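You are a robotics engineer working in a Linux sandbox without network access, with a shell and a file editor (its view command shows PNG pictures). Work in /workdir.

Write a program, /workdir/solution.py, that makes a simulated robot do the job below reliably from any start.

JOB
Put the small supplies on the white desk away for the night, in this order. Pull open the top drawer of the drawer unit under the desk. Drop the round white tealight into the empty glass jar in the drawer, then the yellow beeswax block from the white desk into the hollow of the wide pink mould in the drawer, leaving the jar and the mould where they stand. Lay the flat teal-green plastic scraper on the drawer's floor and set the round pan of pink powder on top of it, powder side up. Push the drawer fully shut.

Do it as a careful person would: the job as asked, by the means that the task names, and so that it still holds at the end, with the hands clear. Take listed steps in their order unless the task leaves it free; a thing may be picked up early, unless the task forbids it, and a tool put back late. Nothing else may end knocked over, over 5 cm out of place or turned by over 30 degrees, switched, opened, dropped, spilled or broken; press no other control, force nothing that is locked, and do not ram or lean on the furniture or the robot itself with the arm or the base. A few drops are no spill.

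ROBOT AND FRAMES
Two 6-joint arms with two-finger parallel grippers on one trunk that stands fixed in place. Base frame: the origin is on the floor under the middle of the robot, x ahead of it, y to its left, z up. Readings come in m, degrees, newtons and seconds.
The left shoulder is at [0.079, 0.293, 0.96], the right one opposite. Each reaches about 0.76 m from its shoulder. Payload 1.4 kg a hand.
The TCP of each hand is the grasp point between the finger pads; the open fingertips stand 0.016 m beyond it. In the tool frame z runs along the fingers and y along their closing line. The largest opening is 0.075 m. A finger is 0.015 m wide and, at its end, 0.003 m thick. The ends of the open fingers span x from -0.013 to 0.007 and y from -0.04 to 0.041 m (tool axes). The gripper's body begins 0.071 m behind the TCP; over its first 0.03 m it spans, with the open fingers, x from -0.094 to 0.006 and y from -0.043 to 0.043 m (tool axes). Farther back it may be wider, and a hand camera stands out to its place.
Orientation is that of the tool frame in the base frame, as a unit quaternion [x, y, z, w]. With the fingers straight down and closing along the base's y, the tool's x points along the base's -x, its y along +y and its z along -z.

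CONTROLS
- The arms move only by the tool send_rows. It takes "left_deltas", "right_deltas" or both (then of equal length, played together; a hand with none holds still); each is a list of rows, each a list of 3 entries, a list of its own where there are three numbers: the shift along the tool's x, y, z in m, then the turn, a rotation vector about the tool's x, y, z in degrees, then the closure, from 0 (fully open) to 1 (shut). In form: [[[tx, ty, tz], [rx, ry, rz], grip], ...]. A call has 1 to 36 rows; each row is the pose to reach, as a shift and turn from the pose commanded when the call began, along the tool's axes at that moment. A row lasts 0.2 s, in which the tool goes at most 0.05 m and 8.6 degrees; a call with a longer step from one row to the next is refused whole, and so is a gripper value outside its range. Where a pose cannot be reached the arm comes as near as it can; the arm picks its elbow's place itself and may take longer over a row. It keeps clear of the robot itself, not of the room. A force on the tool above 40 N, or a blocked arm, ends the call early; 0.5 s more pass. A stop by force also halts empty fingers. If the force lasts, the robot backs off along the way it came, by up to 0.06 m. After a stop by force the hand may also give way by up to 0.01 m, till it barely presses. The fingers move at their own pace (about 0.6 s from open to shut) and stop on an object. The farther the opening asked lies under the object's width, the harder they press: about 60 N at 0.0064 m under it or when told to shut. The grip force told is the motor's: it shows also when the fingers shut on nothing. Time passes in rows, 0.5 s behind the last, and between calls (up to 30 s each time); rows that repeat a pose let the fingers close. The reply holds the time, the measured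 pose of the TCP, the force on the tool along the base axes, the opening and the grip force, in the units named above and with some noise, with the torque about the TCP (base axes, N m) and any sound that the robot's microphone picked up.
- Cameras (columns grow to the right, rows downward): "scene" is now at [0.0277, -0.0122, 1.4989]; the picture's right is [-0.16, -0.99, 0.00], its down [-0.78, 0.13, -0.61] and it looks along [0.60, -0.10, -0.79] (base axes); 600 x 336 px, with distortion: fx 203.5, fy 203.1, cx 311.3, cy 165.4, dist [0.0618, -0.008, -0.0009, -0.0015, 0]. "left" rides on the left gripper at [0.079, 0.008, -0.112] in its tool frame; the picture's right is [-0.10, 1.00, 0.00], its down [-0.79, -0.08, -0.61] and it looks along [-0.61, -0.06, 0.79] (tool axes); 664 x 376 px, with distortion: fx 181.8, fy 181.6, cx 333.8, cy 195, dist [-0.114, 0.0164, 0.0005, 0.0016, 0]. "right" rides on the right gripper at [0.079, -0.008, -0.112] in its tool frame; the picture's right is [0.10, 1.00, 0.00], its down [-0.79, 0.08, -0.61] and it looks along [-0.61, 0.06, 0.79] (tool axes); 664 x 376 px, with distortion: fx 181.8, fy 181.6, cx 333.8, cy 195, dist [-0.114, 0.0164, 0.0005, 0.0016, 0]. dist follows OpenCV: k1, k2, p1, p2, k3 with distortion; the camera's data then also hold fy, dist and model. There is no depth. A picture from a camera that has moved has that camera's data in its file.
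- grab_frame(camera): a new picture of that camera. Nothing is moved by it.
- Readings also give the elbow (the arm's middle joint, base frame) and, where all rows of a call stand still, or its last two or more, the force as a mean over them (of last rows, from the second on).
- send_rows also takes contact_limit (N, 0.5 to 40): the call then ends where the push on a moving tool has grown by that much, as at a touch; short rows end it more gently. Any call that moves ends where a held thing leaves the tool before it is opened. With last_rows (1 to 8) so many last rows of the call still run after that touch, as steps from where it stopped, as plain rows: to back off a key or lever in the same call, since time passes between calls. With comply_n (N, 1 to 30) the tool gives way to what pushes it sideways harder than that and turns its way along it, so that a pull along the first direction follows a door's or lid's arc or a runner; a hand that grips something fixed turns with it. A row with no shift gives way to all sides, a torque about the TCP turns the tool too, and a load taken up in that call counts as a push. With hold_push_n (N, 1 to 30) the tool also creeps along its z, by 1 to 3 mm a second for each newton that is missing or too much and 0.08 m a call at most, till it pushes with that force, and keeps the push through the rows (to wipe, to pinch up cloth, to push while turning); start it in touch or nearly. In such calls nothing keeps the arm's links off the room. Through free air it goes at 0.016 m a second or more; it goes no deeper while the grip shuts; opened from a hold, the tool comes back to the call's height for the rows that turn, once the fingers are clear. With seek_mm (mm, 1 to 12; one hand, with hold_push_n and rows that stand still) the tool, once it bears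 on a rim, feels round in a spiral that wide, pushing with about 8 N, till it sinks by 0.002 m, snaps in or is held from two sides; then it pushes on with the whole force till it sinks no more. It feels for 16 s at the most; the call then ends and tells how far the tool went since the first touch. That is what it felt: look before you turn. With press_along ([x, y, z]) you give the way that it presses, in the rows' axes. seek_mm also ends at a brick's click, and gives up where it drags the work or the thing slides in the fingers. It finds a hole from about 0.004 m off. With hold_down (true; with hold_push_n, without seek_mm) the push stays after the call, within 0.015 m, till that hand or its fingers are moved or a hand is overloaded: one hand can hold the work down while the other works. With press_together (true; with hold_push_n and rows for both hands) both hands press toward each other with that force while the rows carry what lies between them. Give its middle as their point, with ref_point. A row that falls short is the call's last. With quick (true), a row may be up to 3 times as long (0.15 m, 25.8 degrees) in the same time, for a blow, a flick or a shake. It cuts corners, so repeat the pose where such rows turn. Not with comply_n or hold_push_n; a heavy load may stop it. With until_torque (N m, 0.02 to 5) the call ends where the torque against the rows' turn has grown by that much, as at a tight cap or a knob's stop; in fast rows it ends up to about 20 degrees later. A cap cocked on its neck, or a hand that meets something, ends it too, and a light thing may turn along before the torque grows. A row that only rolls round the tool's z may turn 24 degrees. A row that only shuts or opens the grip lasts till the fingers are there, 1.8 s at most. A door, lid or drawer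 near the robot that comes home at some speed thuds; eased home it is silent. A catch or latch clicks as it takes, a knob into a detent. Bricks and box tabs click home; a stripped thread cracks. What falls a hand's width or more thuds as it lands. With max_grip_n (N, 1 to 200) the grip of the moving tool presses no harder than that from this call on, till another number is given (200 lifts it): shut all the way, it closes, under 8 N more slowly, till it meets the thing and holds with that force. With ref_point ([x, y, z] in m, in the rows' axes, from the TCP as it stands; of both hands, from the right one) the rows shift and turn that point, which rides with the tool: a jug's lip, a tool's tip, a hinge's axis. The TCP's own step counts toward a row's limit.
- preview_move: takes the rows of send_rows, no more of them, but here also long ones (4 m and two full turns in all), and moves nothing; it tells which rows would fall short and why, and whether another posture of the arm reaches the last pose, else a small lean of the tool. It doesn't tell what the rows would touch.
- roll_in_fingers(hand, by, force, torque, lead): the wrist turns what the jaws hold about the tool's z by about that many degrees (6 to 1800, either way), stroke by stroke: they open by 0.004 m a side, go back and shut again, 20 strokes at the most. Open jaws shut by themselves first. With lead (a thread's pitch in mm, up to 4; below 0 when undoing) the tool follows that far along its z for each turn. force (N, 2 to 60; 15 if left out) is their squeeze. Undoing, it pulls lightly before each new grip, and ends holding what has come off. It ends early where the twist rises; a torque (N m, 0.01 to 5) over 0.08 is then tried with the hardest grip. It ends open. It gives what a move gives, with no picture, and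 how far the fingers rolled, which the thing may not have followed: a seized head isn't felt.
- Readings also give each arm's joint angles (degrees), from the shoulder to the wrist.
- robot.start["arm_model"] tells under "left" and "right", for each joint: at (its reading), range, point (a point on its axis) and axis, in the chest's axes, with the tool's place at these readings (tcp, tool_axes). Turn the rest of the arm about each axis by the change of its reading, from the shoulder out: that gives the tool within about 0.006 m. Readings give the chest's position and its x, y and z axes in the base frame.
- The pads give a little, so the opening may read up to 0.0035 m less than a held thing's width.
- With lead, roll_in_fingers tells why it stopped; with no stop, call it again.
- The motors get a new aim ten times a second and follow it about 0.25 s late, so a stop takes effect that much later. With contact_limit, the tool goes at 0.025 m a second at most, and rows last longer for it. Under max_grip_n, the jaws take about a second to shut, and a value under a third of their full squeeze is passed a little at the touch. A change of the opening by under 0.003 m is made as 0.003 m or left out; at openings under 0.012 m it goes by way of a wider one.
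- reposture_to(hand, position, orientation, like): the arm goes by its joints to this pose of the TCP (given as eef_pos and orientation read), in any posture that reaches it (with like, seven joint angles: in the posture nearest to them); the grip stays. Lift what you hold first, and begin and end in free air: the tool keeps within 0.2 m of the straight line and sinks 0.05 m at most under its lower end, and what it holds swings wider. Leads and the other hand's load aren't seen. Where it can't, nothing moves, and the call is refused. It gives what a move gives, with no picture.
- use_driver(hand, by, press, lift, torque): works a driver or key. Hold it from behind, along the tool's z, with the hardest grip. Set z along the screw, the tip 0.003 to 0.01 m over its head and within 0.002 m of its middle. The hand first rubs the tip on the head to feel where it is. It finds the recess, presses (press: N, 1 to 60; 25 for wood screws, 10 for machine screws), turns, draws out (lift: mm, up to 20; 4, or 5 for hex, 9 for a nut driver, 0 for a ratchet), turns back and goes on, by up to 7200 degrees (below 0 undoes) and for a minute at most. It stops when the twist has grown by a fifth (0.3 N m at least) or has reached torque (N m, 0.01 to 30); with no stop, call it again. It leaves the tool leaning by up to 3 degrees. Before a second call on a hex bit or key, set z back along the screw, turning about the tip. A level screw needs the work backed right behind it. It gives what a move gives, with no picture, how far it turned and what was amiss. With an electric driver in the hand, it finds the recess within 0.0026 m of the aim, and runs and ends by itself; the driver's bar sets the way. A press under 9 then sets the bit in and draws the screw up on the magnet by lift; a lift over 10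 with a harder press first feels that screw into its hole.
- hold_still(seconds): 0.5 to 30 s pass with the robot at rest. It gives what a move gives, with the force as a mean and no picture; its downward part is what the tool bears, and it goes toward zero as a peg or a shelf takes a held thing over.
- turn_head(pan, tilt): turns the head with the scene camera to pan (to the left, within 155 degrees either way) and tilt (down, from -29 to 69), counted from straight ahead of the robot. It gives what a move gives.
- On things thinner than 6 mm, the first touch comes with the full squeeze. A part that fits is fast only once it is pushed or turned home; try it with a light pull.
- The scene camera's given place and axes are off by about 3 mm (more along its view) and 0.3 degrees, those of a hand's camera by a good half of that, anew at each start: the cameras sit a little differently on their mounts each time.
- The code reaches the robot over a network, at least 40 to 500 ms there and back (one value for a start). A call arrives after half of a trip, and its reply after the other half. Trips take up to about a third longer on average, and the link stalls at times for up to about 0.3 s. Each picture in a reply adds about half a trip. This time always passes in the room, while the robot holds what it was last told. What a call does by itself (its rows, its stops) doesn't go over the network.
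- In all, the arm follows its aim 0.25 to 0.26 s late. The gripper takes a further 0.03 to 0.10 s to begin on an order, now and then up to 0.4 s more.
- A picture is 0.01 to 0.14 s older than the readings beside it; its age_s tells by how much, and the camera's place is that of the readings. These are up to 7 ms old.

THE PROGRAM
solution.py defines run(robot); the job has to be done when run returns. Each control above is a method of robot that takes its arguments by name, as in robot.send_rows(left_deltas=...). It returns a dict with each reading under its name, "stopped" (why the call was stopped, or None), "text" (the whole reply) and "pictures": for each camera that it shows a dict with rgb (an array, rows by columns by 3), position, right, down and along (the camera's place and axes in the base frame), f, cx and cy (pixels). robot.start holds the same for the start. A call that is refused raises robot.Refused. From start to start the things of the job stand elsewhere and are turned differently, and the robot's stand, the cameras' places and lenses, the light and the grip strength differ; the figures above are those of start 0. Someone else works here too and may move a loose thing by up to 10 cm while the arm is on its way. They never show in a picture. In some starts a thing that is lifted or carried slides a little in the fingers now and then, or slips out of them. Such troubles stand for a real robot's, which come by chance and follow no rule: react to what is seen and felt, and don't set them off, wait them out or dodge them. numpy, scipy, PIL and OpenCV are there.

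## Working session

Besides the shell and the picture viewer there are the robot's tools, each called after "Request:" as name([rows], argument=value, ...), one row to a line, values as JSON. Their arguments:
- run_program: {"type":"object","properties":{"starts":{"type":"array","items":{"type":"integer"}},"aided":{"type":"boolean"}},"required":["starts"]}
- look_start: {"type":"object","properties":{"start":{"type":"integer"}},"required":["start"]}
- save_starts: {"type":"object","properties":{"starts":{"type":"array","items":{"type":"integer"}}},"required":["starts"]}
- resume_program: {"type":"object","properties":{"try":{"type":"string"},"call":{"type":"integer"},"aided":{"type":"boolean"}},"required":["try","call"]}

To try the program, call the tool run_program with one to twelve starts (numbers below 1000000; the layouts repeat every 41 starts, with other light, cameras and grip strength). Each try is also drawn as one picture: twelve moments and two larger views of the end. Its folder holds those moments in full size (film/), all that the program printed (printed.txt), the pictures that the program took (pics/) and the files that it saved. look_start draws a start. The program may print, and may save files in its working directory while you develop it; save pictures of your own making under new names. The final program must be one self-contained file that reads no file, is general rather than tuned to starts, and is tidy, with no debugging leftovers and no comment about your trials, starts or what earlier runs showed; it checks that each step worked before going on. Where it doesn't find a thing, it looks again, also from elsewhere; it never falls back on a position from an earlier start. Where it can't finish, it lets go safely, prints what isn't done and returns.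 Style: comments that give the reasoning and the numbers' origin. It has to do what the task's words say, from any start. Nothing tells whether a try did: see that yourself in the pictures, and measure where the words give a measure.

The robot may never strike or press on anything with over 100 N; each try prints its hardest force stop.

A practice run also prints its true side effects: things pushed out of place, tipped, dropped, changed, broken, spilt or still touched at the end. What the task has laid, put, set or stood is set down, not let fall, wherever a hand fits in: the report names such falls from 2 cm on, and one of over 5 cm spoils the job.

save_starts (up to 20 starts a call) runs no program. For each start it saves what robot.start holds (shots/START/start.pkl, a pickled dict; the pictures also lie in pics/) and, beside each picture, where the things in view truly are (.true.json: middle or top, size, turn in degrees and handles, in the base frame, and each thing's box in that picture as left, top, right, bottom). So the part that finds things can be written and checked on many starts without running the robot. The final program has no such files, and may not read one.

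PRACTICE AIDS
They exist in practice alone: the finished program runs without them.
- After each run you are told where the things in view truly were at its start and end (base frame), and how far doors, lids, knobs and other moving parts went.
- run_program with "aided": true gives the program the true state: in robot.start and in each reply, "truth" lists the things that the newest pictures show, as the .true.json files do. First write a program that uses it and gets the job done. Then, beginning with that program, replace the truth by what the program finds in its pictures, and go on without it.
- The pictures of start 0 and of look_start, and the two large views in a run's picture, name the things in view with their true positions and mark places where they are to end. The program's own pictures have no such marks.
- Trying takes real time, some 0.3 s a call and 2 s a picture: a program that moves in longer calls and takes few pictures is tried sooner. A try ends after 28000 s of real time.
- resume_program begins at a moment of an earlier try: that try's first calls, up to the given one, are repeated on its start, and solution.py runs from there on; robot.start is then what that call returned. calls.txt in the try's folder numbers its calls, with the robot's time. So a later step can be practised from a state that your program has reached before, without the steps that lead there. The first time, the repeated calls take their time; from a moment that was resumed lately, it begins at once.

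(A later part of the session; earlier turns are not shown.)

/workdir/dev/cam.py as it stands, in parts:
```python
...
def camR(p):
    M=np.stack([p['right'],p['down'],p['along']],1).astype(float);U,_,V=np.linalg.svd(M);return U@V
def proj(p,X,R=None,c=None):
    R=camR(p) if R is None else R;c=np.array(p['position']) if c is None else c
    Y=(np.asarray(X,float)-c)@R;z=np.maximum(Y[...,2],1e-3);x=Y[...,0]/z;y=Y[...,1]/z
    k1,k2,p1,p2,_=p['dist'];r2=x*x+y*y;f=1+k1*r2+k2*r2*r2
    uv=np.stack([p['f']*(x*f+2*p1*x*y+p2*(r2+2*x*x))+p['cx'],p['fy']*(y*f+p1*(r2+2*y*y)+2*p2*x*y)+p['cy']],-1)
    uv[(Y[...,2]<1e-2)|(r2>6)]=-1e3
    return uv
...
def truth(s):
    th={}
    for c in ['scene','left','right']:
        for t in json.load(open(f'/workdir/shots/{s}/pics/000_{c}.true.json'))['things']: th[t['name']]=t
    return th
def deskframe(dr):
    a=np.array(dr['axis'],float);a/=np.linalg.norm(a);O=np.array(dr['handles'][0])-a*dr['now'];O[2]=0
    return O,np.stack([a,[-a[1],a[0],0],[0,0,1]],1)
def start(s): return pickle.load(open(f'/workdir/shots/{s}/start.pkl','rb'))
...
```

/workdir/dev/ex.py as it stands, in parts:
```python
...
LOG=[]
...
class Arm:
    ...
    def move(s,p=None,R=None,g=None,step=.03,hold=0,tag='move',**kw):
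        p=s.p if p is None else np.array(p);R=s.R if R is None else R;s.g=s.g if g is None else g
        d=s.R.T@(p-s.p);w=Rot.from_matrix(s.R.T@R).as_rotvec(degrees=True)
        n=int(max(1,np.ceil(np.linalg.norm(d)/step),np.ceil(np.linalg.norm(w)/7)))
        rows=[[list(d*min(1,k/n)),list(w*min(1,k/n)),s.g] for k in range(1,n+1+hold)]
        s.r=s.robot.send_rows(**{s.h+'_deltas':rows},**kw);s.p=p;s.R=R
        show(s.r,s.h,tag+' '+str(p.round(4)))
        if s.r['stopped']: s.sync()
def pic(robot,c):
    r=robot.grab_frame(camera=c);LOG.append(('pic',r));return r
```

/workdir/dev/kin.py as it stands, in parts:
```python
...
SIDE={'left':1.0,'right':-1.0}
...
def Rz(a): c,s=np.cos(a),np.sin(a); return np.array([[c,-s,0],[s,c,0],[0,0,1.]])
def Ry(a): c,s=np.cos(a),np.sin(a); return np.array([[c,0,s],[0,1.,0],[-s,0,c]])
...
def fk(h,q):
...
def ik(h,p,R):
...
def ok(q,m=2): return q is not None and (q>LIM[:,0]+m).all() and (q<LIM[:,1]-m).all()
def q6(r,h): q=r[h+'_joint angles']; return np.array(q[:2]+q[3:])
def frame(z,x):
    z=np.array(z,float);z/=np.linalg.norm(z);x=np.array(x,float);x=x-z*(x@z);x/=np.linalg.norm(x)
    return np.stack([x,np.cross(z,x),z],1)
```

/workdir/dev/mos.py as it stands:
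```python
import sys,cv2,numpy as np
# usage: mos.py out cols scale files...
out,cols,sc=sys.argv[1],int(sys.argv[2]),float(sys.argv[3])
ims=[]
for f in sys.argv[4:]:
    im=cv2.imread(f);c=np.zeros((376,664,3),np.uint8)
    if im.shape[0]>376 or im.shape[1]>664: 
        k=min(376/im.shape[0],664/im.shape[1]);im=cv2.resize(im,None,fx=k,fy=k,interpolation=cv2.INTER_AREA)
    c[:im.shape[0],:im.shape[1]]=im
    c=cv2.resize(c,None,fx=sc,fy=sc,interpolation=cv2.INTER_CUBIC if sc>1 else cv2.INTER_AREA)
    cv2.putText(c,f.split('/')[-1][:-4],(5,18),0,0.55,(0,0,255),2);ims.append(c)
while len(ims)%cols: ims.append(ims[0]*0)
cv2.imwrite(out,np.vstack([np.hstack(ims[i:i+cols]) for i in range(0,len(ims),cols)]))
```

View /workdir/pics/a.png

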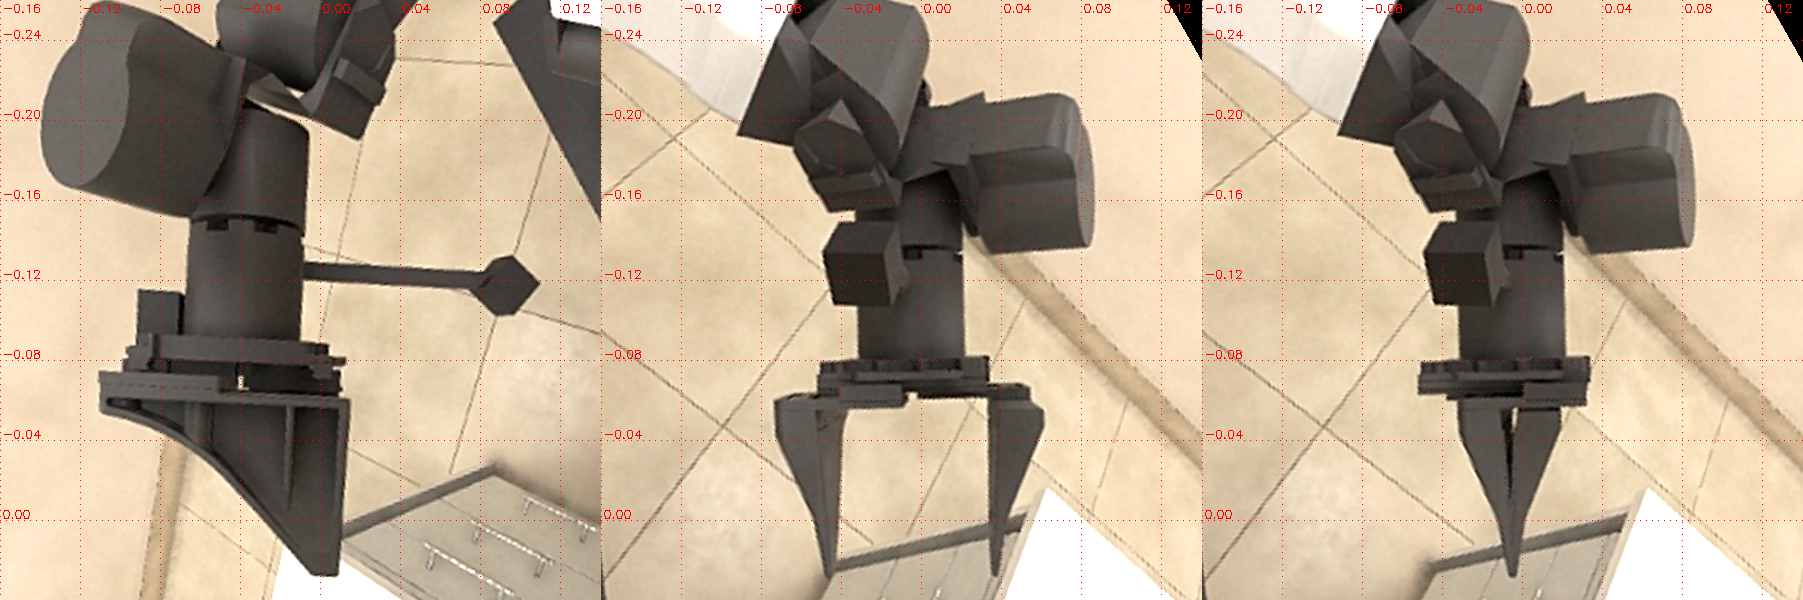

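```bash
cd /workdir
cat > t.py <<'E'
import sys;sys.path.insert(0,'dev')
from cam import *;from kin import *
for s in range(40):
    T=truth(s);O,D=deskframe(T['top drawer unit drawer']);o=f'{s:2d} {np.degrees(np.arctan2(D[1,0],D[0,0])):4.0f} H {np.hypot(O[0]-.06,O[1]-.3):.2f}/{np.hypot(O[0]-.06,O[1]+.3):.2f} '
    for n in ['tealight','yellow beeswax block','green plastic wax scraper','pan of pink mica']:
        c=np.array(T[n]['centre']);l=np.hypot(c[0]-.06,c[1]-.3);r=np.hypot(c[0]-.06,c[1]+.3)
        b=np.degrees(np.arctan2(c[1]-(.3 if l<r else -.3),c[0]-.06))
        o+=f"| {n[:3]} {l:.2f}/{r:.2f}{'*' if min(l,r)>.64 else ' '}"+(f"{(T[n]['yaw']-b+90)%180-90:4.0f}" if n[0] in 'yg' else '')
    print(o)
E
python3 t.py
```

```text
 0 -135 H 0.67/0.64 | tea 0.46/0.63 | yel 0.67/0.83* -28| gre 0.65/0.88*  61| pan 0.50/0.78 
 1 -135 H 0.64/0.68 | tea 0.50/0.80 | yel 0.61/0.69  -80| gre 0.60/0.81   48| pan 0.42/0.68 
 2 -135 H 0.55/0.66 | tea 0.49/0.80 | yel 0.56/0.80  -38| gre 0.72/0.95* -48| pan 0.41/0.78 
 3 -135 H 0.67/0.64 | tea 0.52/0.63 | yel 0.60/0.65  -25| gre 0.71/0.75* -75| pan 0.66/0.86*
 4 -135 H 0.67/0.64 | tea 0.46/0.64 | yel 0.71/0.68*  36| gre 0.70/0.88* -53| pan 0.41/0.67 
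 5  -90 H 0.42/0.76 | tea 0.45/0.90 | yel 0.39/0.80  -31| gre 0.56/0.97  -47| pan 0.38/0.93 
 6 -135 H 0.67/0.64 | tea 0.56/0.65 | yel 0.58/0.77  -49| gre 0.61/0.88   48| pan 0.35/0.70 
 7   90 H 0.80/0.42 | tea 0.94/0.51 | yel 0.92/0.40  -24| gre 0.99/0.51  -80| pan 1.02/0.67*
 8  -90 H 0.43/0.68 | tea 0.47/0.78 | yel 0.56/0.84  -47| gre 0.35/0.69  -79| pan 0.31/0.76 
 9  -90 H 0.32/0.71 | tea 0.39/0.82 | yel 0.34/0.81   62| gre 0.45/0.95   69| pan 0.30/0.82 
10 -135 H 0.64/0.68 | tea 0.45/0.71 | yel 0.61/0.69   77| gre 0.61/0.85   -8| pan 0.56/0.89 
11  -90 H 0.38/0.65 | tea 0.31/0.73 | yel 0.44/0.79   57| gre 0.21/0.77   85| pan 0.19/0.70 
12 -135 H 0.67/0.64 | tea 0.50/0.72 | yel 0.67/0.72* -35| gre 0.59/0.89  -41| pan 0.49/0.85 
13   90 H 0.73/0.36 | tea 0.76/0.34 | yel 0.83/0.35   32| gre 0.91/0.48   27| pan 0.80/0.46 
14   90 H 0.71/0.41 | tea 0.80/0.48 | yel 0.71/0.23  -23| gre 0.93/0.50   27| pan 0.91/0.58 
15  -90 H 0.39/0.61 | tea 0.29/0.60 | yel 0.59/0.79   -7| gre 0.48/0.85  -87| pan 0.28/0.75 
16  -90 H 0.47/0.75 | tea 0.44/0.82 | yel 0.52/0.83  -58| gre 0.47/0.95   38| pan 0.27/0.71 
17 -135 H 0.67/0.64 | tea 0.47/0.78 | yel 0.69/0.71* -30| gre 0.64/0.89   83| pan 0.46/0.62 
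18  -90 H 0.48/0.83 | tea 0.60/0.99 | yel 0.57/0.89  -31| gre 0.52/0.99  -67| pan 0.38/0.79 
19 -135 H 0.64/0.68 | tea 0.52/0.68 | yel 0.48/0.75   57| gre 0.64/0.79  -26| pan 0.59/0.91 
20   90 H 0.70/0.46 | tea 0.91/0.56 | yel 0.78/0.46   79| gre 0.96/0.54  -52| pan 0.94/0.68*
21 -135 H 0.64/0.68 | tea 0.66/0.69*| yel 0.75/0.74* -66| gre 0.71/0.90* -59| pan 0.59/0.81 
22  135 H 0.62/0.62 | tea 0.72/0.75*| yel 0.74/0.52  -25| gre 0.79/0.70* -18| pan 0.68/0.65*
23  -90 H 0.47/0.75 | tea 0.43/0.79 | yel 0.59/0.87   43| gre 0.47/0.89   30| pan 0.28/0.71 
24  -90 H 0.48/0.83 | tea 0.48/0.86 | yel 0.63/1.01  -28| gre 0.53/1.03  -66| pan 0.37/0.83 
25  -90 H 0.38/0.65 | tea 0.43/0.85 | yel 0.47/0.73   38| gre 0.36/0.83  -87| pan 0.26/0.75 
26   90 H 0.78/0.46 | tea 0.89/0.59 | yel 0.88/0.53  -60| gre 1.01/0.61    5| pan 0.94/0.56 
27 -135 H 0.62/0.71 | tea 0.55/0.82 | yel 0.60/0.75  -32| gre 0.64/1.01   12| pan 0.47/0.84 
28   90 H 0.71/0.41 | tea 0.84/0.43 | yel 0.74/0.38  -24| gre 0.91/0.42  -54| pan 0.92/0.67*
29  -90 H 0.42/0.76 | tea 0.57/0.99 | yel 0.55/0.90  -39| gre 0.48/1.00  -36| pan 0.33/0.88 
30 -135 H 0.61/0.58 | tea 0.42/0.68 | yel 0.54/0.71  -49| gre 0.50/0.84  -37| pan 0.38/0.75 
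31 -135 H 0.67/0.64 | tea 0.53/0.71 | yel 0.44/0.63  -16| gre 0.53/0.82   31| pan 0.41/0.79 
32 -135 H 0.64/0.68 | tea 0.46/0.69 | yel 0.51/0.70   71| gre 0.53/0.78  -42| pan 0.49/0.84 
33  -90 H 0.38/0.65 | tea 0.35/0.67 | yel 0.51/0.86   24| gre 0.32/0.74  -19| pan 0.30/0.79 
34  -90 H 0.45/0.60 | tea 0.30/0.67 | yel 0.62/0.78  -20| gre 0.40/0.76   19| pan 0.19/0.56 
35  -90 H 0.48/0.83 | tea 0.35/0.80 | yel 0.52/0.87  -17| gre 0.43/0.97   18| pan 0.31/0.85 
36  -90 H 0.47/0.75 | tea 0.42/0.80 | yel 0.55/0.90   -2| gre 0.50/0.94  -78| pan 0.33/0.73 
37  -90 H 0.43/0.68 | tea 0.19/0.60 | yel 0.40/0.78   83| gre 0.22/0.77   15| pan 0.16/0.68 
38  -90 H 0.43/0.68 | tea 0.16/0.59 | yel 0.41/0.79    9| gre 0.33/0.82  -64| pan 0.21/0.76 
39 -135 H 0.67/0.64 | tea 0.52/0.62 | yel 0.60/0.67   35| gre 0.56/0.78  -76| pan 0.47/0.79 
```

```bash
cd /workdir; cat > dev/ex4.py <<'E'
def tilted(yaw,tilt):
    # yaw: direction away from the camera side; tilt>0: fingers point that way (camera below)
    return Rz(np.radians(yaw))@Ry(-np.radians(tilt))@frame([0,0,-1],[-1,0,0])
def run(robot):
    B=Arm(robot,'left')
    T={t['name'][:3]:np.array(t['centre']) for t in robot.start['truth']}
    print(T)
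    r=robot.turn_head(pan=20,tilt=60)
    def look(p,R):
        if not ok(ik('left',p,R),3): print('no ik');return
        B.move(p,R,step=.04);pic(robot,'left')
    up=lambda d:np.array([0,0,d])
    for n in ['tea','yel','gre','pan']:
        c=T[n]
        b=np.degrees(np.arctan2(c[1]-.3,c[0]-.06))
        t=20 if np.hypot(c[0]-.06,c[1]-.3)>.5 else 0
        look(c+up(.12),tilted(b,t))
        look(c+up(.045),tilted(b,t))
        if n in('tea','pan'):
            look(c+up(.06),tilted(b+80,0))
            look(c+up(.06),tilted(b,35))
            look(c+up(.06),tilted(b-80,0))
            look(c+up(.06),tilted(b-60,30))
        B.move(c+up(.12),tilted(b,t),step=.04)
    B.move([.25,.6,.95],tilted(50,0));pic(robot,'scene')
    pickle.dump(LOG,open('log.pkl','wb'))
E
cat dev/kin.py dev/ex.py dev/ex4.py > solution.py
```

```text
(no output)
```

Request:
run_program(starts=[8,36], aided=true)

```text
start 8: the program ran to its end; ended at 46 s after 35 calls; force stops 0; side effects: none; picture: runs/007_start8/film.png
truly, at the start (base frame, m): top drawer unit drawer middle [0.48, 0.508, 0.554], slid to 0.0 (shut 0.0, open 0.535); tealight middle [0.533, 0.326, 0.758], turned 172.0 degrees; yellow beeswax block middle [0.623, 0.33, 0.758], turned 136.0 degrees; green plastic wax scraper middle [0.41, 0.297, 0.753], turned -79.0 degrees; pan of pink mica middle [0.351, 0.403, 0.756], turned -178.0 degrees; warming plate cord middle [0.34, 0.599, 0.757]; red glue tape roller middle [0.595, 0.398, 0.758], turned 0.0 degrees; dial middle [0.49, 0.7, 0.798], turned to 0.0 degrees (shut 0.0, open 355.0); kitchen timer middle [0.49, 0.7, 0.767], turned 0.0 degrees
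truly, at the end (base frame, m): top drawer unit drawer middle [0.48, 0.508, 0.554], slid to 0.0 (shut 0.0, open 0.535); tealight middle [0.531, 0.273, 0.758], turned 173.0 degrees; yellow beeswax block middle [0.623, 0.33, 0.758], turned 136.0 degrees; green plastic wax scraper middle [0.41, 0.297, 0.753], turned -79.0 degrees; pan of pink mica middle [0.351, 0.403, 0.756], turned -178.0 degrees; warming plate cord middle [0.34, 0.599, 0.757]; dial middle [0.49, 0.7, 0.798], turned to 0.0 degrees (shut 0.0, open 355.0); blue hand fan middle [0.053, 0.725, 0.768], turned 16.0 degrees; kitchen timer middle [0.49, 0.7, 0.767], turned 0.0 degrees; wick case lid middle [0.305, 0.868, 0.785], turned to -0.0 degrees (shut 0.0, open 125.0); cream wick case middle [0.307, 0.865, 0.765], turned -13.0 degrees; fan rotor middle [0.039, 0.773, 0.768], turned to 0.0 degrees (shut 0.0, open 360.0); wax chunk middle [0.127, 0.933, 0.797], turned 63.0 degrees; wax chunk middle [0.135, 0.962, 0.797], turned 55.0 degrees; kitchen scale middle [0.13, 0.976, 0.77], turned 91.0 degrees; wax chunk middle [0.105, 0.978, 0.797], turned 49.0 degrees
truly, parts that move: top drawer unit drawer slides from 0 (shut) to 535 (open) mm: 0 at the start, 0 to 0 on the way, 0 at the end; dial turns from 0 (shut) to 355 (open) degrees: 0 at the start, 0 to 0 on the way, 0 at the end; fan button slides from 0 (shut) to 2 (open) mm: -0 at the start, -0 to -0 on the way, -0 at the end; middle drawer unit drawer slides from 0 (shut) to 535 (open) mm: 0 at the start, 0 to 0 on the way, 0 at the end; wick case lid turns from 0 (shut) to 125 (open) degrees: -0 at the start, -0 to -0 on the way, -0 at the end; fan rotor turns from 0 (shut) to 360 (open) degrees: 0 at the start, 0 to 0 on the way, 0 at the end
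, 66.8, 0.0, 23.0, 87.6, 89.0, -2.8] ['left hand out of reach, approached as far as the arm can: row 10 (row 10: joint 4 at its end (1 is at the shoulder); short by 0.003 m and 3.0 degrees)']
no ik
move [0.623 0.33  0.803] 20.1 None [0.6258, 0.3292, 0.812] [-0.004, 0.981, -0.002, 0.193] F [5.5, 0.9, 0.1] 0.075 0.1 [-3.2, 67.8, 0.0, 38.0, 52.0, 88.7, -2.4] []
move [0.623 0.33  0.878] 21.4 None [0.6213, 0.3292, 0.8746] [-0.004, 0.981, -0.002, 0.192] F [-4.2, 0.3, 1.3] 0.075 0.0 [-3.2, 70.9, 0.0, 17.3, 69.7, 88.7, -2.4] ["left hand out of reach, approached as far as the arm can: row 2 (row 2: the arm can't take that pose from this posture; short by 0.01 m and 0.0 degrees)"]
move [0.41  0.297 0.873] 23.2 None [0.4072, 0.3025, 0.8548] [0.023, 1.0, -0.009, 0.01] F [7.4, 1.0, -1.0] 0.075 0.1 [-0.5, 29.9, 0.0, 95.4, 53.5, 89.0, -3.1] []
move [0.41  0.297 0.798] 24.6 None [0.4111, 0.3016, 0.7866] [0.024, 1.0, -0.007, 0.018] F [-0.1, 0.7, 2.6] 0.075 0.1 [-0.3, 36.9, 0.0, 101.4, 39.6, 89.1, -3.1] []
move [0.41  0.297 0.873] 25.9 None [0.4035, 0.3021, 0.8514] [0.024, 1.0, -0.008, 0.008] F [0.8, 0.1, -1.9] 0.075 0.1 [-0.4, 29.7, 0.0, 96.7, 52.7, 89.1, -3.2] []
move [0.351 0.403 0.876] 27.3 None [0.3519, 0.411, 0.8552] [-0.147, 0.989, -0.007, 0.008] F [0.6, -1.3, 0.4] 0.075 0.0 [-20.8, 23.3, 0.0, 105.4, 50.6, 89.0, -3.9] []
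move [0.351 0.403 0.801] 28.6 None [0.3572, 0.4116, 0.7863] [-0.145, 0.989, -0.005, 0.017] F [-0.4, -0.1, 2.0] 0.075 0.3 [-20.6, 31.2, 0.0, 111.4, 35.6, 89.0, -3.9] []
move [0.351 0.403 0.816] 31.9 None [0.3532, 0.4095, 0.7948] [0.745, -0.666, 0.009, -0.001] F [4.0, 1.8, -1.1] 0.075 0.1 [-28.5, 25.3, 0.0, 119.0, 35.2, 89.0, 68.0] []
move [0.351 0.403 0.816] 35.3 None [0.3526, 0.4097, 0.7949] [-0.149, 0.941, 0.036, 0.303] F [2.7, 0.6, -1.9] 0.075 0.0 [-22.1, 9.1, 0.0, 148.9, -13.4, 86.3, -3.0] []
move [0.351 0.403 0.816] 38.8 None [0.3532, 0.4098, 0.7989] [0.519, 0.854, 0.003, 0.019] F [-3.4, -0.2, 2.6] 0.075 0.0 [-13.4, 22.7, 0.0, 121.4, 34.2, 88.7, -75.9] []
move [0.351 0.403 0.816] 40.9 None [0.354, 0.4095, 0.7953] [0.359, 0.894, -0.098, 0.248] F [3.5, 1.8, -1.9] 0.075 0.0 [-28.7, 18.2, 0.0, 130.2, 21.2, 60.8, -69.7] []
move [0.351 0.403 0.876] 43.8 None [0.3515, 0.4106, 0.8584] [-0.145, 0.989, -0.012, 0.015] F [-5.6, -1.8, -0.4] 0.075 0.1 [-21.0, 22.3, 0.0, 106.0, 50.3, 88.3, -4.3] []
move [0.25 0.6  0.95] 46.0 None [0.2581, 0.6117, 0.9275] [-0.402, 0.916, -0.006, 0.012] F [-4.4, -7.3, -2.3] 0.075 0.0 [-57.0, 31.4, 0.0, 76.1, 71.6, 88.6, -9.6] []

start 36: the program ran to its end; ended at 49 s after 39 calls; force stops 0; side effects: none; picture: runs/007_start36/film.png
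truly, at the start (base frame, m): top drawer unit drawer middle [0.53, 0.558, 0.554], slid to 0.0 (shut 0.0, open 0.535); tealight middle [0.476, 0.387, 0.758], turned 27.0 degrees; yellow beeswax block middle [0.592, 0.431, 0.758], turned 12.0 degrees; green plastic wax scraper middle [0.508, 0.527, 0.753], turned 129.0 degrees; pan of pink mica middle [0.386, 0.351, 0.756], turned 108.0 degrees
truly, at the end (base frame, m): top drawer unit drawer middle [0.53, 0.558, 0.554], slid to 0.0 (shut 0.0, open 0.535); tealight middle [0.476, 0.387, 0.758], turned 27.0 degrees; yellow beeswax block middle [0.592, 0.431, 0.758], turned 12.0 degrees; green plastic wax scraper middle [0.508, 0.527, 0.753], turned 129.0 degrees; pan of pink mica middle [0.386, 0.351, 0.756], turned 108.0 degrees; warming plate cord middle [0.39, 0.649, 0.757]; blue hand fan middle [0.103, 0.775, 0.768], turned 16.0 degrees; fan rotor middle [0.089, 0.823, 0.768], turned to 0.0 degrees (shut 0.0, open 360.0); dial middle [0.54, 0.75, 0.798], turned to 0.0 degrees (shut 0.0, open 355.0); wick case lid middle [0.355, 0.918, 0.785], turned to -0.0 degrees (shut 0.0, open 125.0); kitchen timer middle [0.54, 0.75, 0.767], turned 0.0 degrees; cream wick case middle [0.357, 0.915, 0.765], turned -13.0 degrees; warming plate middle [-0.113, 0.738, 0.804], turned 2.0 degrees; red glue tape roller middle [0.645, 0.574, 0.758], turned 0.0 degrees
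truly, parts that move: top drawer unit drawer slides from 0 (shut) to 535 (open) mm: 0 at the start, 0 to 0 on the way, 0 at the end; dial turns from 0 (shut) to 355 (open) degrees: 0 at the start, 0 to 0 on the way, 0 at the end; middle drawer unit drawer slides from 0 (shut) to 535 (open) mm: 0 at the start, 0 to 0 on the way, 0 at the end; wick case lid turns from 0 (shut) to 125 (open) degrees: -0 at the start, -0 to -0 on the way, -0 at the end; fan rotor turns from 0 (shut) to 360 (open) degrees: 0 at the start, 0 to 0 on the way, 0 at the end
.0, 99.0, 33.9, 63.5, -62.4] []
move [0.476 0.387 0.878] 19.8 None [0.4762, 0.3869, 0.8803] [-0.1, 0.995, -0.002, 0.005] F [-1.5, 0.4, -1.1] 0.075 0.1 [-11.9, 47.7, 0.0, 59.8, 72.0, 89.7, -0.4] []
move [0.592 0.431 0.878] 21.4 None [0.5932, 0.4306, 0.8856] [-0.115, 0.977, 0.021, 0.176] F [7.8, 0.8, 0.8] 0.075 0.2 [-13.7, 66.1, 0.0, 24.0, 69.5, 89.9, -0.3] []
move [0.592 0.431 0.803] 22.7 None [0.5939, 0.431, 0.806] [-0.116, 0.978, 0.021, 0.175] F [12.5, 3.1, -0.2] 0.075 0.1 [-13.8, 64.1, 0.0, 46.2, 49.4, 89.9, -0.3] []
move [0.592 0.431 0.878] 23.9 None [0.5949, 0.4314, 0.8903] [-0.115, 0.976, 0.022, 0.184] F [0.5, -0.3, 1.3] 0.075 0.0 [-13.8, 64.6, 0.0, 26.2, 67.9, 89.9, -0.3] []
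move [0.508 0.527 0.873] 25.4 None [0.5084, 0.5255, 0.8677] [-0.229, 0.96, 0.038, 0.16] F [6.1, 2.5, -1.9] 0.075 0.1 [-26.7, 47.7, 0.0, 62.6, 50.8, 90.0, 0.1] []
move [0.508 0.527 0.798] 26.6 None [0.5117, 0.529, 0.8082] [-0.229, 0.957, 0.042, 0.175] F [0.5, 0.9, 2.6] 0.075 0.1 [-26.9, 50.4, 0.0, 71.9, 37.0, 90.1, 0.0] []
move [0.508 0.527 0.873] 27.8 None [0.5066, 0.5244, 0.8661] [-0.229, 0.959, 0.039, 0.16] F [-0.9, -0.9, -2.2] 0.075 0.0 [-26.7, 47.0, 0.0, 64.2, 49.9, 90.1, 0.1] []
move [0.386 0.351 0.876] 29.6 None [0.3856, 0.3526, 0.8729] [-0.078, 0.997, 0.001, -0.002] F [-4.0, 0.1, -1.2] 0.075 0.0 [-9.1, 26.2, 0.0, 96.9, 57.1, 90.1, -0.2] []
move [0.386 0.351 0.801] 30.9 None [0.3885, 0.3529, 0.8076] [-0.078, 0.997, 0.001, 0.004] F [-1.6, -0.6, 1.9] 0.075 0.0 [-9.1, 32.5, 0.0, 103.5, 43.7, 90.1, -0.2] []
move [0.386 0.351 0.816] 34.2 None [0.3855, 0.349, 0.8129] [-0.696, 0.718, 0.004, -0.004] F [4.9, 0.5, -2.3] 0.075 0.0 [-15.8, 25.9, 0.0, 112.7, 42.0, 90.2, 72.5] []
move [0.386 0.351 0.816] 37.6 None [0.3856, 0.3525, 0.8139] [-0.078, 0.952, 0.024, 0.295] F [3.4, 1.0, -1.3] 0.075 0.0 [-9.1, 8.3, 0.0, 142.4, -5.1, 90.2, 0.3] []
move [0.386 0.351 0.816] 41.1 None [0.3849, 0.3512, 0.8177] [0.578, 0.816, 0.002, 0.004] F [-7.0, -0.6, 1.2] 0.075 0.0 [-1.7, 24.5, 0.0, 113.5, 41.5, 89.9, -72.3] []
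move [0.386 0.351 0.816] 43.1 None [0.385, 0.3505, 0.8131] [0.421, 0.871, -0.112, 0.226] F [4.8, 1.6, -1.1] 0.075 0.1 [-15.8, 17.7, 0.0, 125.2, 25.3, 63.1, -64.6] []
move [0.386 0.351 0.876] 45.9 None [0.385, 0.3518, 0.8767] [-0.077, 0.997, -0.002, 0.005] F [-3.1, 0.0, -0.1] 0.075 0.2 [-9.2, 25.2, 0.0, 97.4, 56.9, 89.7, -0.3] []
move [0.25 0.6  0.95] 48.6 None [0.249, 0.5996, 0.9525] [-0.423, 0.906, 0.003, 0.004] F [-4.4, -9.4, -4.2] 0.075 0.1 [-56.9, 27.9, 0.0, 76.0, 75.6, 90.0, -6.9] []
```

```bash
cd /workdir; P=runs/007_start36/pics; ls $P/*.png | xargs -n1 basename | tr '\n' ' '; python3 dev/mos.py pics/a.png 3 1 $(ls $P/*left.png | sed -n '2,5p;7p;9p;11p;13p;15p')
```

```text
000_left.png 000_right.png 000_scene.png 003_left.png 005_left.png 008_left.png 010_left.png 013_left.png 015_left.png 019_left.png 021_left.png 024_left.png 027_left.png 030_left.png 032_left.png 035_left.png 037_left.png 040_left.png 042_left.png 046_scene.png 
```

View /workdir/pics/a.png

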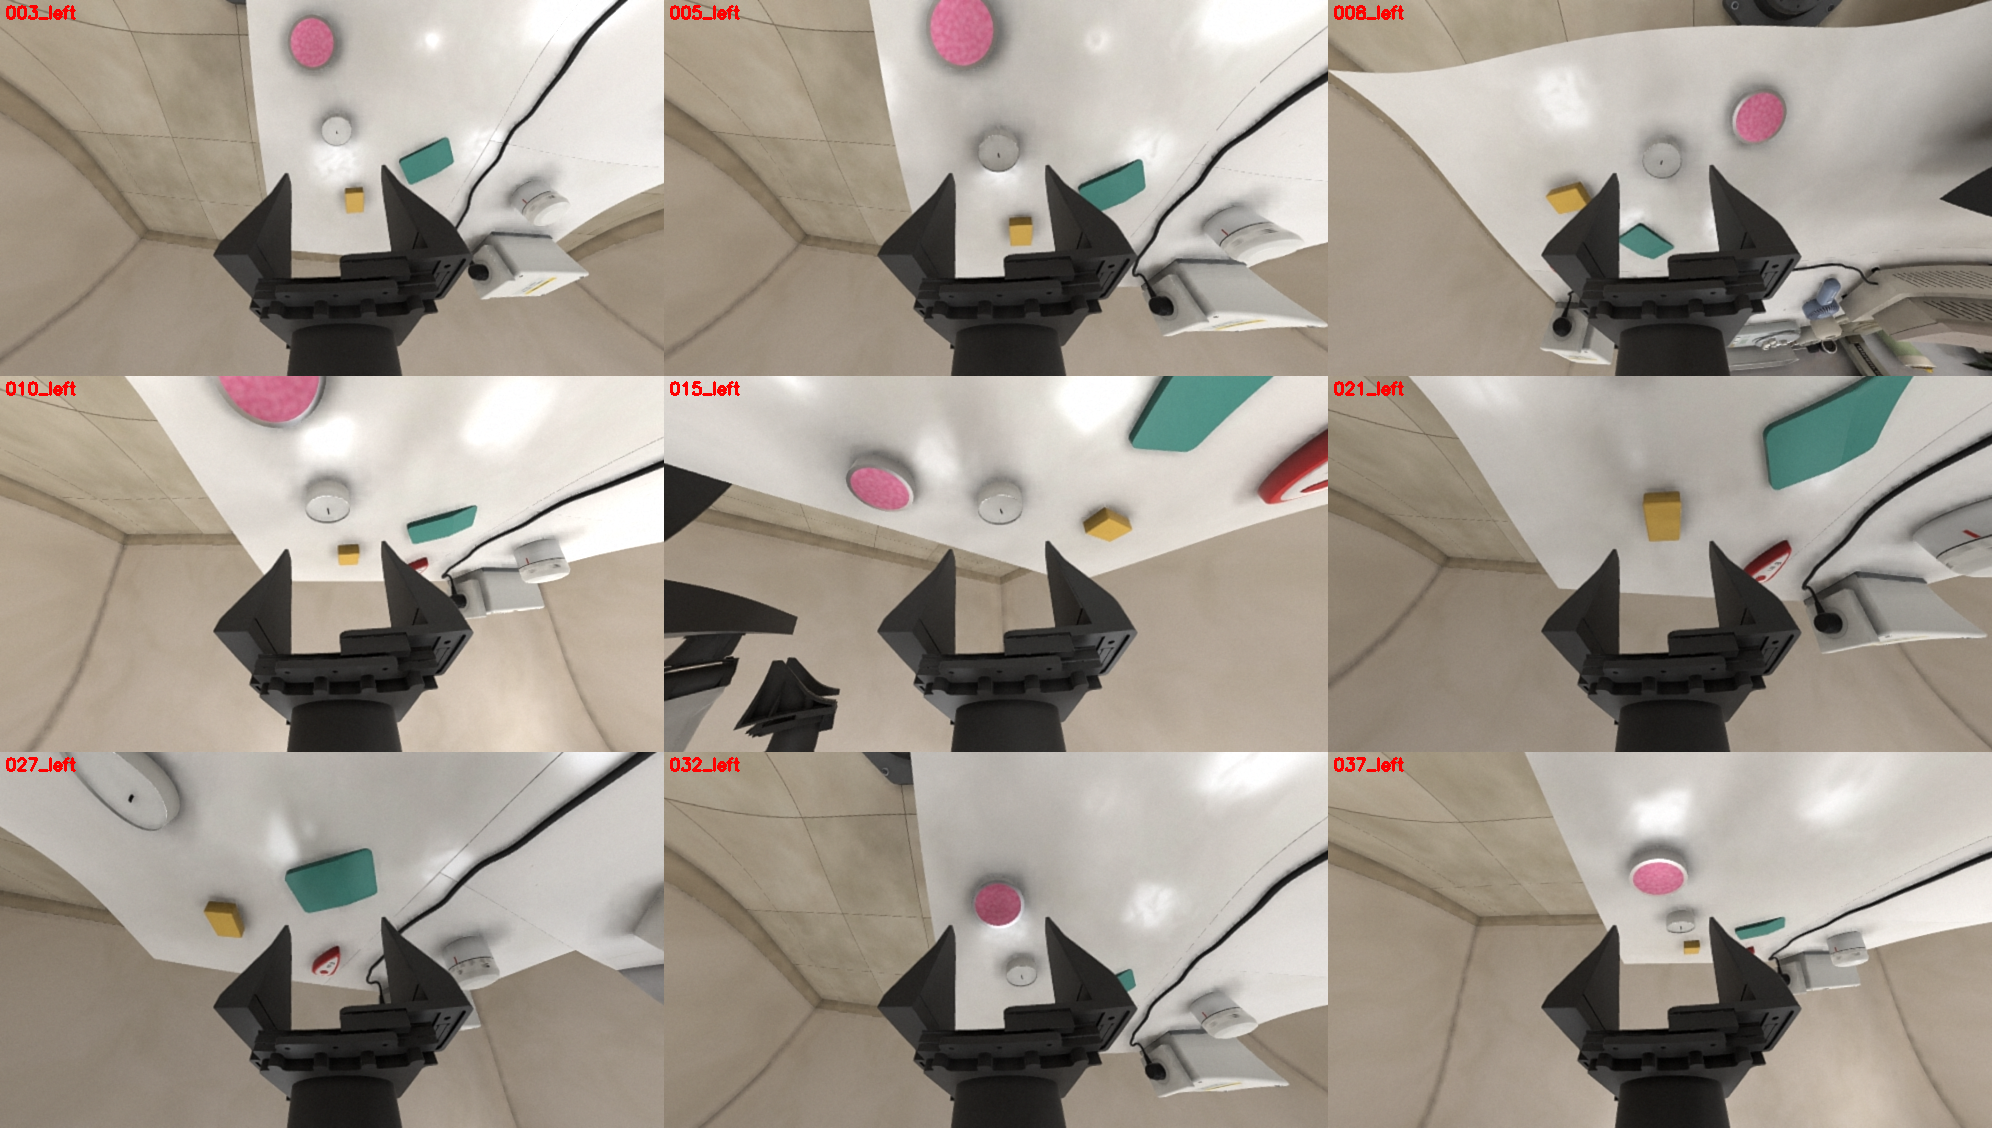

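```bash
cd /workdir; python3 -c "import cv2,scipy,numpy;print(cv2.__version__,scipy.__version__,numpy.__version__)"; cat > dev/man.py <<'E'
from cam import *
from kin import *
from scipy.optimize import least_squares
def segments(p,hand=True):
    f=p['f'];X,Y=np.meshgrid(np.arange(-420,421)/f,np.arange(-260,240)/f)
    uv=proj(p,np.stack([X,Y,X*0+1],-1),np.eye(3),np.zeros(3)).astype(np.float32)
    g=cv2.cvtColor(p['rgb'],cv2.COLOR_RGB2GRAY);H,W=g.shape
    bad=np.zeros((H,W),np.uint8);bad[:2]=1;bad[-2:]=1;bad[:,:2]=1;bad[:,-2:]=1
    if hand: cv2.fillPoly(bad,[np.array([[280,160],[390,160],[480,255],[440,330],[410,376],[260,376],[232,320],[200,255]])],1)
    U=cv2.remap(g,uv[...,0],uv[...,1],cv2.INTER_CUBIC,borderMode=cv2.BORDER_REPLICATE)
    B=cv2.remap(bad,uv[...,0],uv[...,1],cv2.INTER_NEAREST,borderMode=cv2.BORDER_REPLICATE)
    L=cv2.createLineSegmentDetector(cv2.LSD_REFINE_STD,0.8,0.8,1.0).detect(U)[0].reshape(-1,2,2)
    t=np.linspace(0,1,9)[None,:,None];pts=(L[:,:1]*(1-t)+L[:,1:]*t).round().astype(int)
    b=B[pts[...,1].clip(0,B.shape[0]-1),pts[...,0].clip(0,B.shape[1]-1)].mean(1)
    L=L[b<.3]
    d=np.concatenate([(L-[420,260])/f,np.ones(L.shape[:2]+(1,))],-1);d/=np.linalg.norm(d,axis=-1,keepdims=True)
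    n=np.cross(d[:,0],d[:,1]);ln=np.linalg.norm(n,axis=1);k=ln>.07
    return d[k],n[k]/ln[k,None],ln[k]
def manhattan(p,D):
    d,n,ln=segments(p);R0=camR(p)
    m=d.sum(1);m/=np.linalg.norm(m,axis=1,keepdims=True)
    sig=np.hypot(.25/182/ln*3,.004)
    def res(w):
        A=(Rot.from_rotvec(w).as_matrix()@R0).T@D
        return (n@A)/np.maximum(np.sqrt(1-(m@A)**2),.2)
    w=np.zeros(3)
    for infl in (.06,.03,.015,.008,.004,0,0,0):
        r=res(w);k=np.abs(r).argmin(1);i=np.arange(len(k));e=r[i,k];s=np.hypot(sig,infl)
        J=np.stack([(res(w+1e-5*v)[i,k]-e)/1e-5 for v in np.eye(3)],1)
        wt=1/(1+(e/(2*s))**2)**2/sig**2
        Hs=J.T@(J*wt[:,None])+np.eye(3)/.05**2
        w=w-np.linalg.solve(Hs,J.T@(wt*e)+w/.05**2)
    return w,np.linalg.inv(Hs),(d,k,np.abs(e)<2*sig)
def pics(run,cam):
    L=pickle.load(open(run+'/log.pkl','rb'));out=[];last=None
    for t,r in L:
        if t!='pic': last=r
        elif cam in r['pictures']: out.append((r['pictures'][cam],last,r.get('truth')))
    return out
E
cat > t.py <<'E'
import sys;sys.path.insert(0,'dev')
from man import *
np.set_printoptions(precision=2,suppress=True,linewidth=200)
for run,s,h in (('007_start36',36,'left'),('007_start8',8,'left'),('005_start0',0,'right')):
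  O,D=deskframe(truth(s)['top drawer unit drawer']);ims=[]
  for p,r,T in pics('runs/'+run,h):
    w,C,(d,k,inl)=manhattan(p,D)
    q=q6(r,h);_,R,_=fk(h,q);Ra=Rz(-SIDE[h]*np.radians(q[0]))
    print(q,'arm',np.degrees(Ra.T@w),'tool',np.degrees(R.T@w),'sd',np.degrees(np.sqrt(np.diag(C))),inl.sum())
    im=p['rgb'].copy()
    for dd,kk,ii in zip(d,k,inl):
        t=np.linspace(0,1,8)[:,None];uv=proj(p,dd[0]*(1-t)+dd[1]*t,np.eye(3),np.zeros(3))
        cv2.polylines(im,[uv.round().astype(np.int32)],False,[(255,0,0),(0,200,0),(0,0,255)][kk] if ii else (255,255,0),1)
    ims.append(im)
  if s==36: cv2.imwrite('pics/a.png',np.vstack([np.hstack(ims[i:i+3]) for i in (1,7)])[...,::-1])
E
python3 t.py
```

```text
4.12.0 1.16.1 2.3.5
[-11.8  47.2  60.8  71.4  90.   -0.6] arm [-1.36 -0.53  0.65] tool [ 1.35 -0.55 -0.67] sd [0.45 0.29 0.22] 56
[-11.9  51.9  68.6  58.6  90.   -0.6] arm [-0.92 -0.77  0.85] tool [ 0.9  -0.78 -0.86] sd [0.29 0.3  0.27] 50
[-17.2  44.   82.4  54.4  90.1  73.9] arm [-1.33  0.19  0.47] tool [ 0.18  1.33 -0.46] sd [0.33 0.43 0.3 ] 31
[-12.1  25.  118.5   2.4  90.5   0.2] arm [-1.21 -0.47  0.5 ] tool [ 0.73 -0.45 -1.1 ] sd [0.36 0.34 0.37] 42
[ -6.2  42.4  83.1  54.1  89.6 -74.2] arm [-1.6  -0.45  0.94] tool [-0.   -1.66 -0.94] sd [0.21 0.42 0.43] 15
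[-17.1  34.5  99.   33.9  63.5 -62.4] arm [-1.5   0.    0.29] tool [ 0.41 -1.37 -0.55] sd [0.28 0.43 0.7 ] 22
[-13.7  66.1  24.   69.5  89.9  -0.3] arm [-1.31 -0.06  0.27] tool [ 1.14 -0.07 -0.71] sd [0.42 0.34 0.3 ] 45
[-13.8  64.1  46.2  49.4  89.9  -0.3] arm [-0.86 -0.76  0.67] tool [ 0.57 -0.76 -0.92] sd [0.41 0.29 0.41] 40
[-26.7  47.7  62.6  50.8  90.    0.1] arm [-1.5 -0.3  0.5] tool [ 1.26 -0.29 -0.96] sd [0.54 0.3  0.27] 32
[-26.9  50.4  71.9  37.   90.1   0. ] arm [-1.54 -0.38  0.46] tool [ 1.28 -0.38 -0.97] sd [0.63 0.33 0.36] 23
[-9.1 26.2 96.9 57.1 90.1 -0.2] arm [-1.5  -0.52  0.93] tool [ 1.5  -0.52 -0.93] sd [0.49 0.26 0.24] 56
[ -9.1  32.5 103.5  43.7  90.1  -0.2] arm [-1.05 -0.51  0.78] tool [ 1.04 -0.51 -0.79] sd [0.53 0.34 0.23] 48
[-15.8  25.9 112.7  42.   90.2  72.5] arm [-0.97  0.2   0.53] tool [ 0.1   0.99 -0.52] sd [0.19 0.36 0.2 ] 44
[ -9.1   8.3 142.4  -5.1  90.2   0.3] arm [-1.43 -0.47  0.33] tool [ 1.   -0.46 -1.08] sd [0.34 0.29 0.3 ] 41
[ -1.7  24.5 113.5  41.5  89.9 -72.3] arm [-1.54 -0.56  0.92] tool [-0.07 -1.64 -0.94] sd [0.22 0.4  0.39] 21
[-15.8  17.7 125.2  25.3  63.1 -64.6] arm [-1.46 -0.3   0.5 ] tool [ 0.01 -1.46 -0.56] sd [0.19 0.32 0.45] 30
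[-3.4 67.1 40.1 72.4 90.1 -0.5] arm [-1.55 -0.46  0.42] tool [ 1.54 -0.48 -0.43] sd [0.48 0.27 0.24] 39
[-8.  55.8 60.9 64.  90.1 74.6] arm [-1.88  1.14 -0.44] tool [-0.6   2.11  0.46] sd [0.35 0.39 0.23] 36
[ -3.3  33.6 104.9   7.2  90.4   0.3] arm [-1.18  0.   -0.56] tool [ 1.29  0.01 -0.21] sd [0.38 0.4  0.41] 34
[  1.8  54.4  61.1  64.   89.5 -74.7] arm [-1.32 -0.42  0.32] tool [-0.06 -1.39 -0.32] sd [0.19 0.44 0.35] 30
[ -7.8  44.6  81.6  41.1  63.5 -62.3] arm [-1.32 -0.07 -0.46] tool [ 0.65 -1.22  0.17] sd [0.26 0.4  0.67] 17
[-3.2 67.8 38.  52.  88.7 -2.4] arm [-1.04 -0.1  -0.08] tool [ 0.98 -0.14 -0.32] sd [0.33 0.31 0.31] 34
[-0.5 29.9 95.4 53.5 89.  -3.1] arm [-1.06 -0.49  0.4 ] tool [ 1.02 -0.55 -0.42] sd [0.58 0.26 0.2 ] 50
[ -0.3  36.9 101.4  39.6  89.1  -3.1] arm [-1.51 -0.57  0.3 ] tool [ 1.46 -0.66 -0.35] sd [0.39 0.29 0.23] 34
[-20.8  23.3 105.4  50.6  89.   -3.9] arm [-1.38 -0.7   0.27] tool [ 1.33 -0.8  -0.27] sd [0.45 0.25 0.26] 46
[-20.6  31.2 111.4  35.6  89.   -3.9] arm [-1.43 -0.69  0.33] tool [ 1.37 -0.79 -0.36] sd [0.44 0.24 0.31] 35
[-28.5  25.3 119.   35.2  89.   68. ] arm [-1.32 -0.41 -0.19] tool [0.88 1.07 0.18] sd [0.31 0.5  0.73] 29
[-22.1   9.1 148.9 -13.4  86.3  -3. ] arm [-1.56 -0.56 -0.09] tool [ 1.29 -0.68 -0.8 ] sd [0.46 0.23 0.49] 29
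[-13.4  22.7 121.4  34.2  88.7 -75.9] arm [-1.58 -0.29  0.43] tool [ 0.09 -1.59 -0.47] sd [0.2  0.54 0.28] 15
[-28.7  18.2 130.2  21.2  60.8 -69.7] arm [-1.39 -0.3  -0.42] tool [ 0.33 -1.42  0.29] sd [0.22 0.35 0.19] 13
[ 17.   87.8  75.5 -38.2  79.3  73.3] arm [-0.17 -2.03 -1.87] tool [-1.61 -2.18  0.54] sd [0.21 0.27 0.2 ] 52
[ 18.  107.3  38.  -20.1  80.1  73.8] arm [-0.22 -2.   -1.91] tool [-1.58 -2.21  0.56] sd [0.19 0.24 0.17] 50
[ 18.1 107.8  38.  -19.9  80.7  74. ] arm [-0.26 -2.24 -1.95] tool [-1.79 -2.32  0.56] sd [0.38 0.4  0.18] 40
[-29.   89.3 124.  -70.   44.4  38.5] arm [-0.26 -1.89 -1.4 ] tool [-0.44 -2.22 -0.68] sd [0.29 0.29 0.21] 44
[  8.5  27.1 115.1  38.1  89.9   9. ] arm [-1.14 -2.85 -0.84] tool [ 0.68 -3.    0.84] sd [0.31 0.29 0.14] 92
[12.8 55.3 83.7 40.4 89.8 12.5] arm [-1.24 -2.51 -1.22] tool [ 0.67 -2.73  1.2 ] sd [0.31 0.3  0.12] 92
```

View /workdir/pics/a.png

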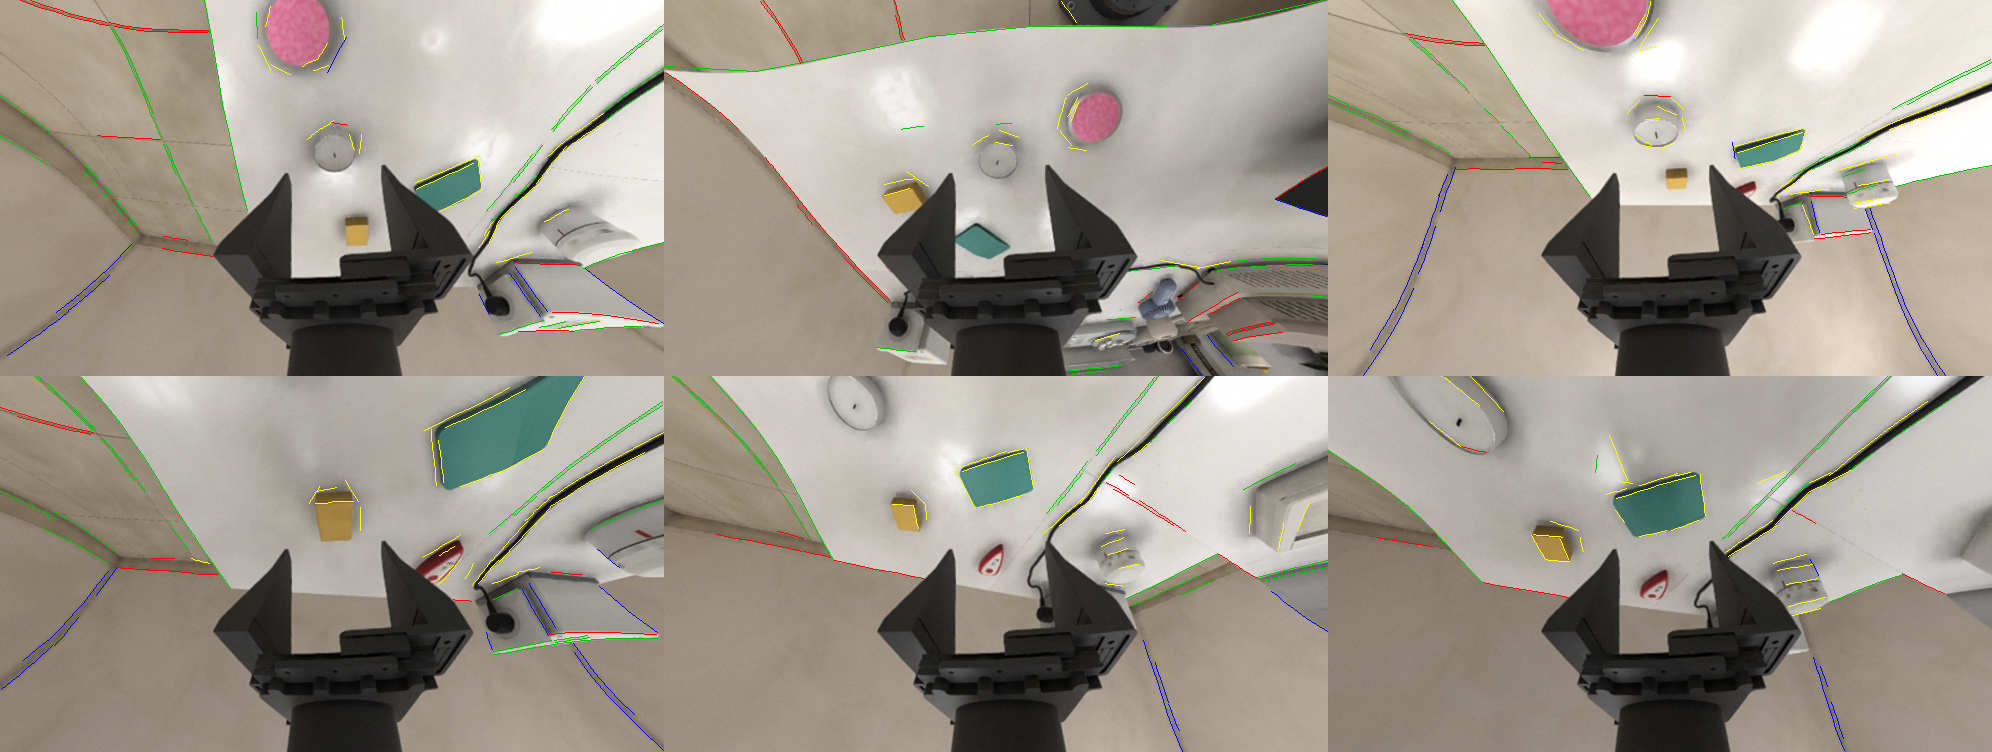

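```bash
cd /workdir
cat > t.py <<'E'
import cv2,numpy as np
P='runs/007_start36/pics/'
L=[(P+'005_left.png',335,152),(P+'010_left.png',328,125),(P+'015_left.png',335,125),(P+'008_left.png',335,160),(P+'032_left.png',335,152),(P+'037_left.png',330,125),(P+'027_left.png',332,130),(P+'021_left.png',335,140),('runs/005_start0/pics/026_right.png',365,230),('runs/005_start0/pics/026_right.png',440,222)]
ims=[cv2.resize(cv2.imread(f)[y-48:y+48,x-48:x+48],None,fx=3.6,fy=3.6,interpolation=cv2.INTER_CUBIC) for f,x,y in L]
cv2.imwrite('pics/a.png',np.vstack([np.hstack(ims[:5]),np.hstack(ims[5:])]))
E
python3 t.py
```

```text
(no output)
```

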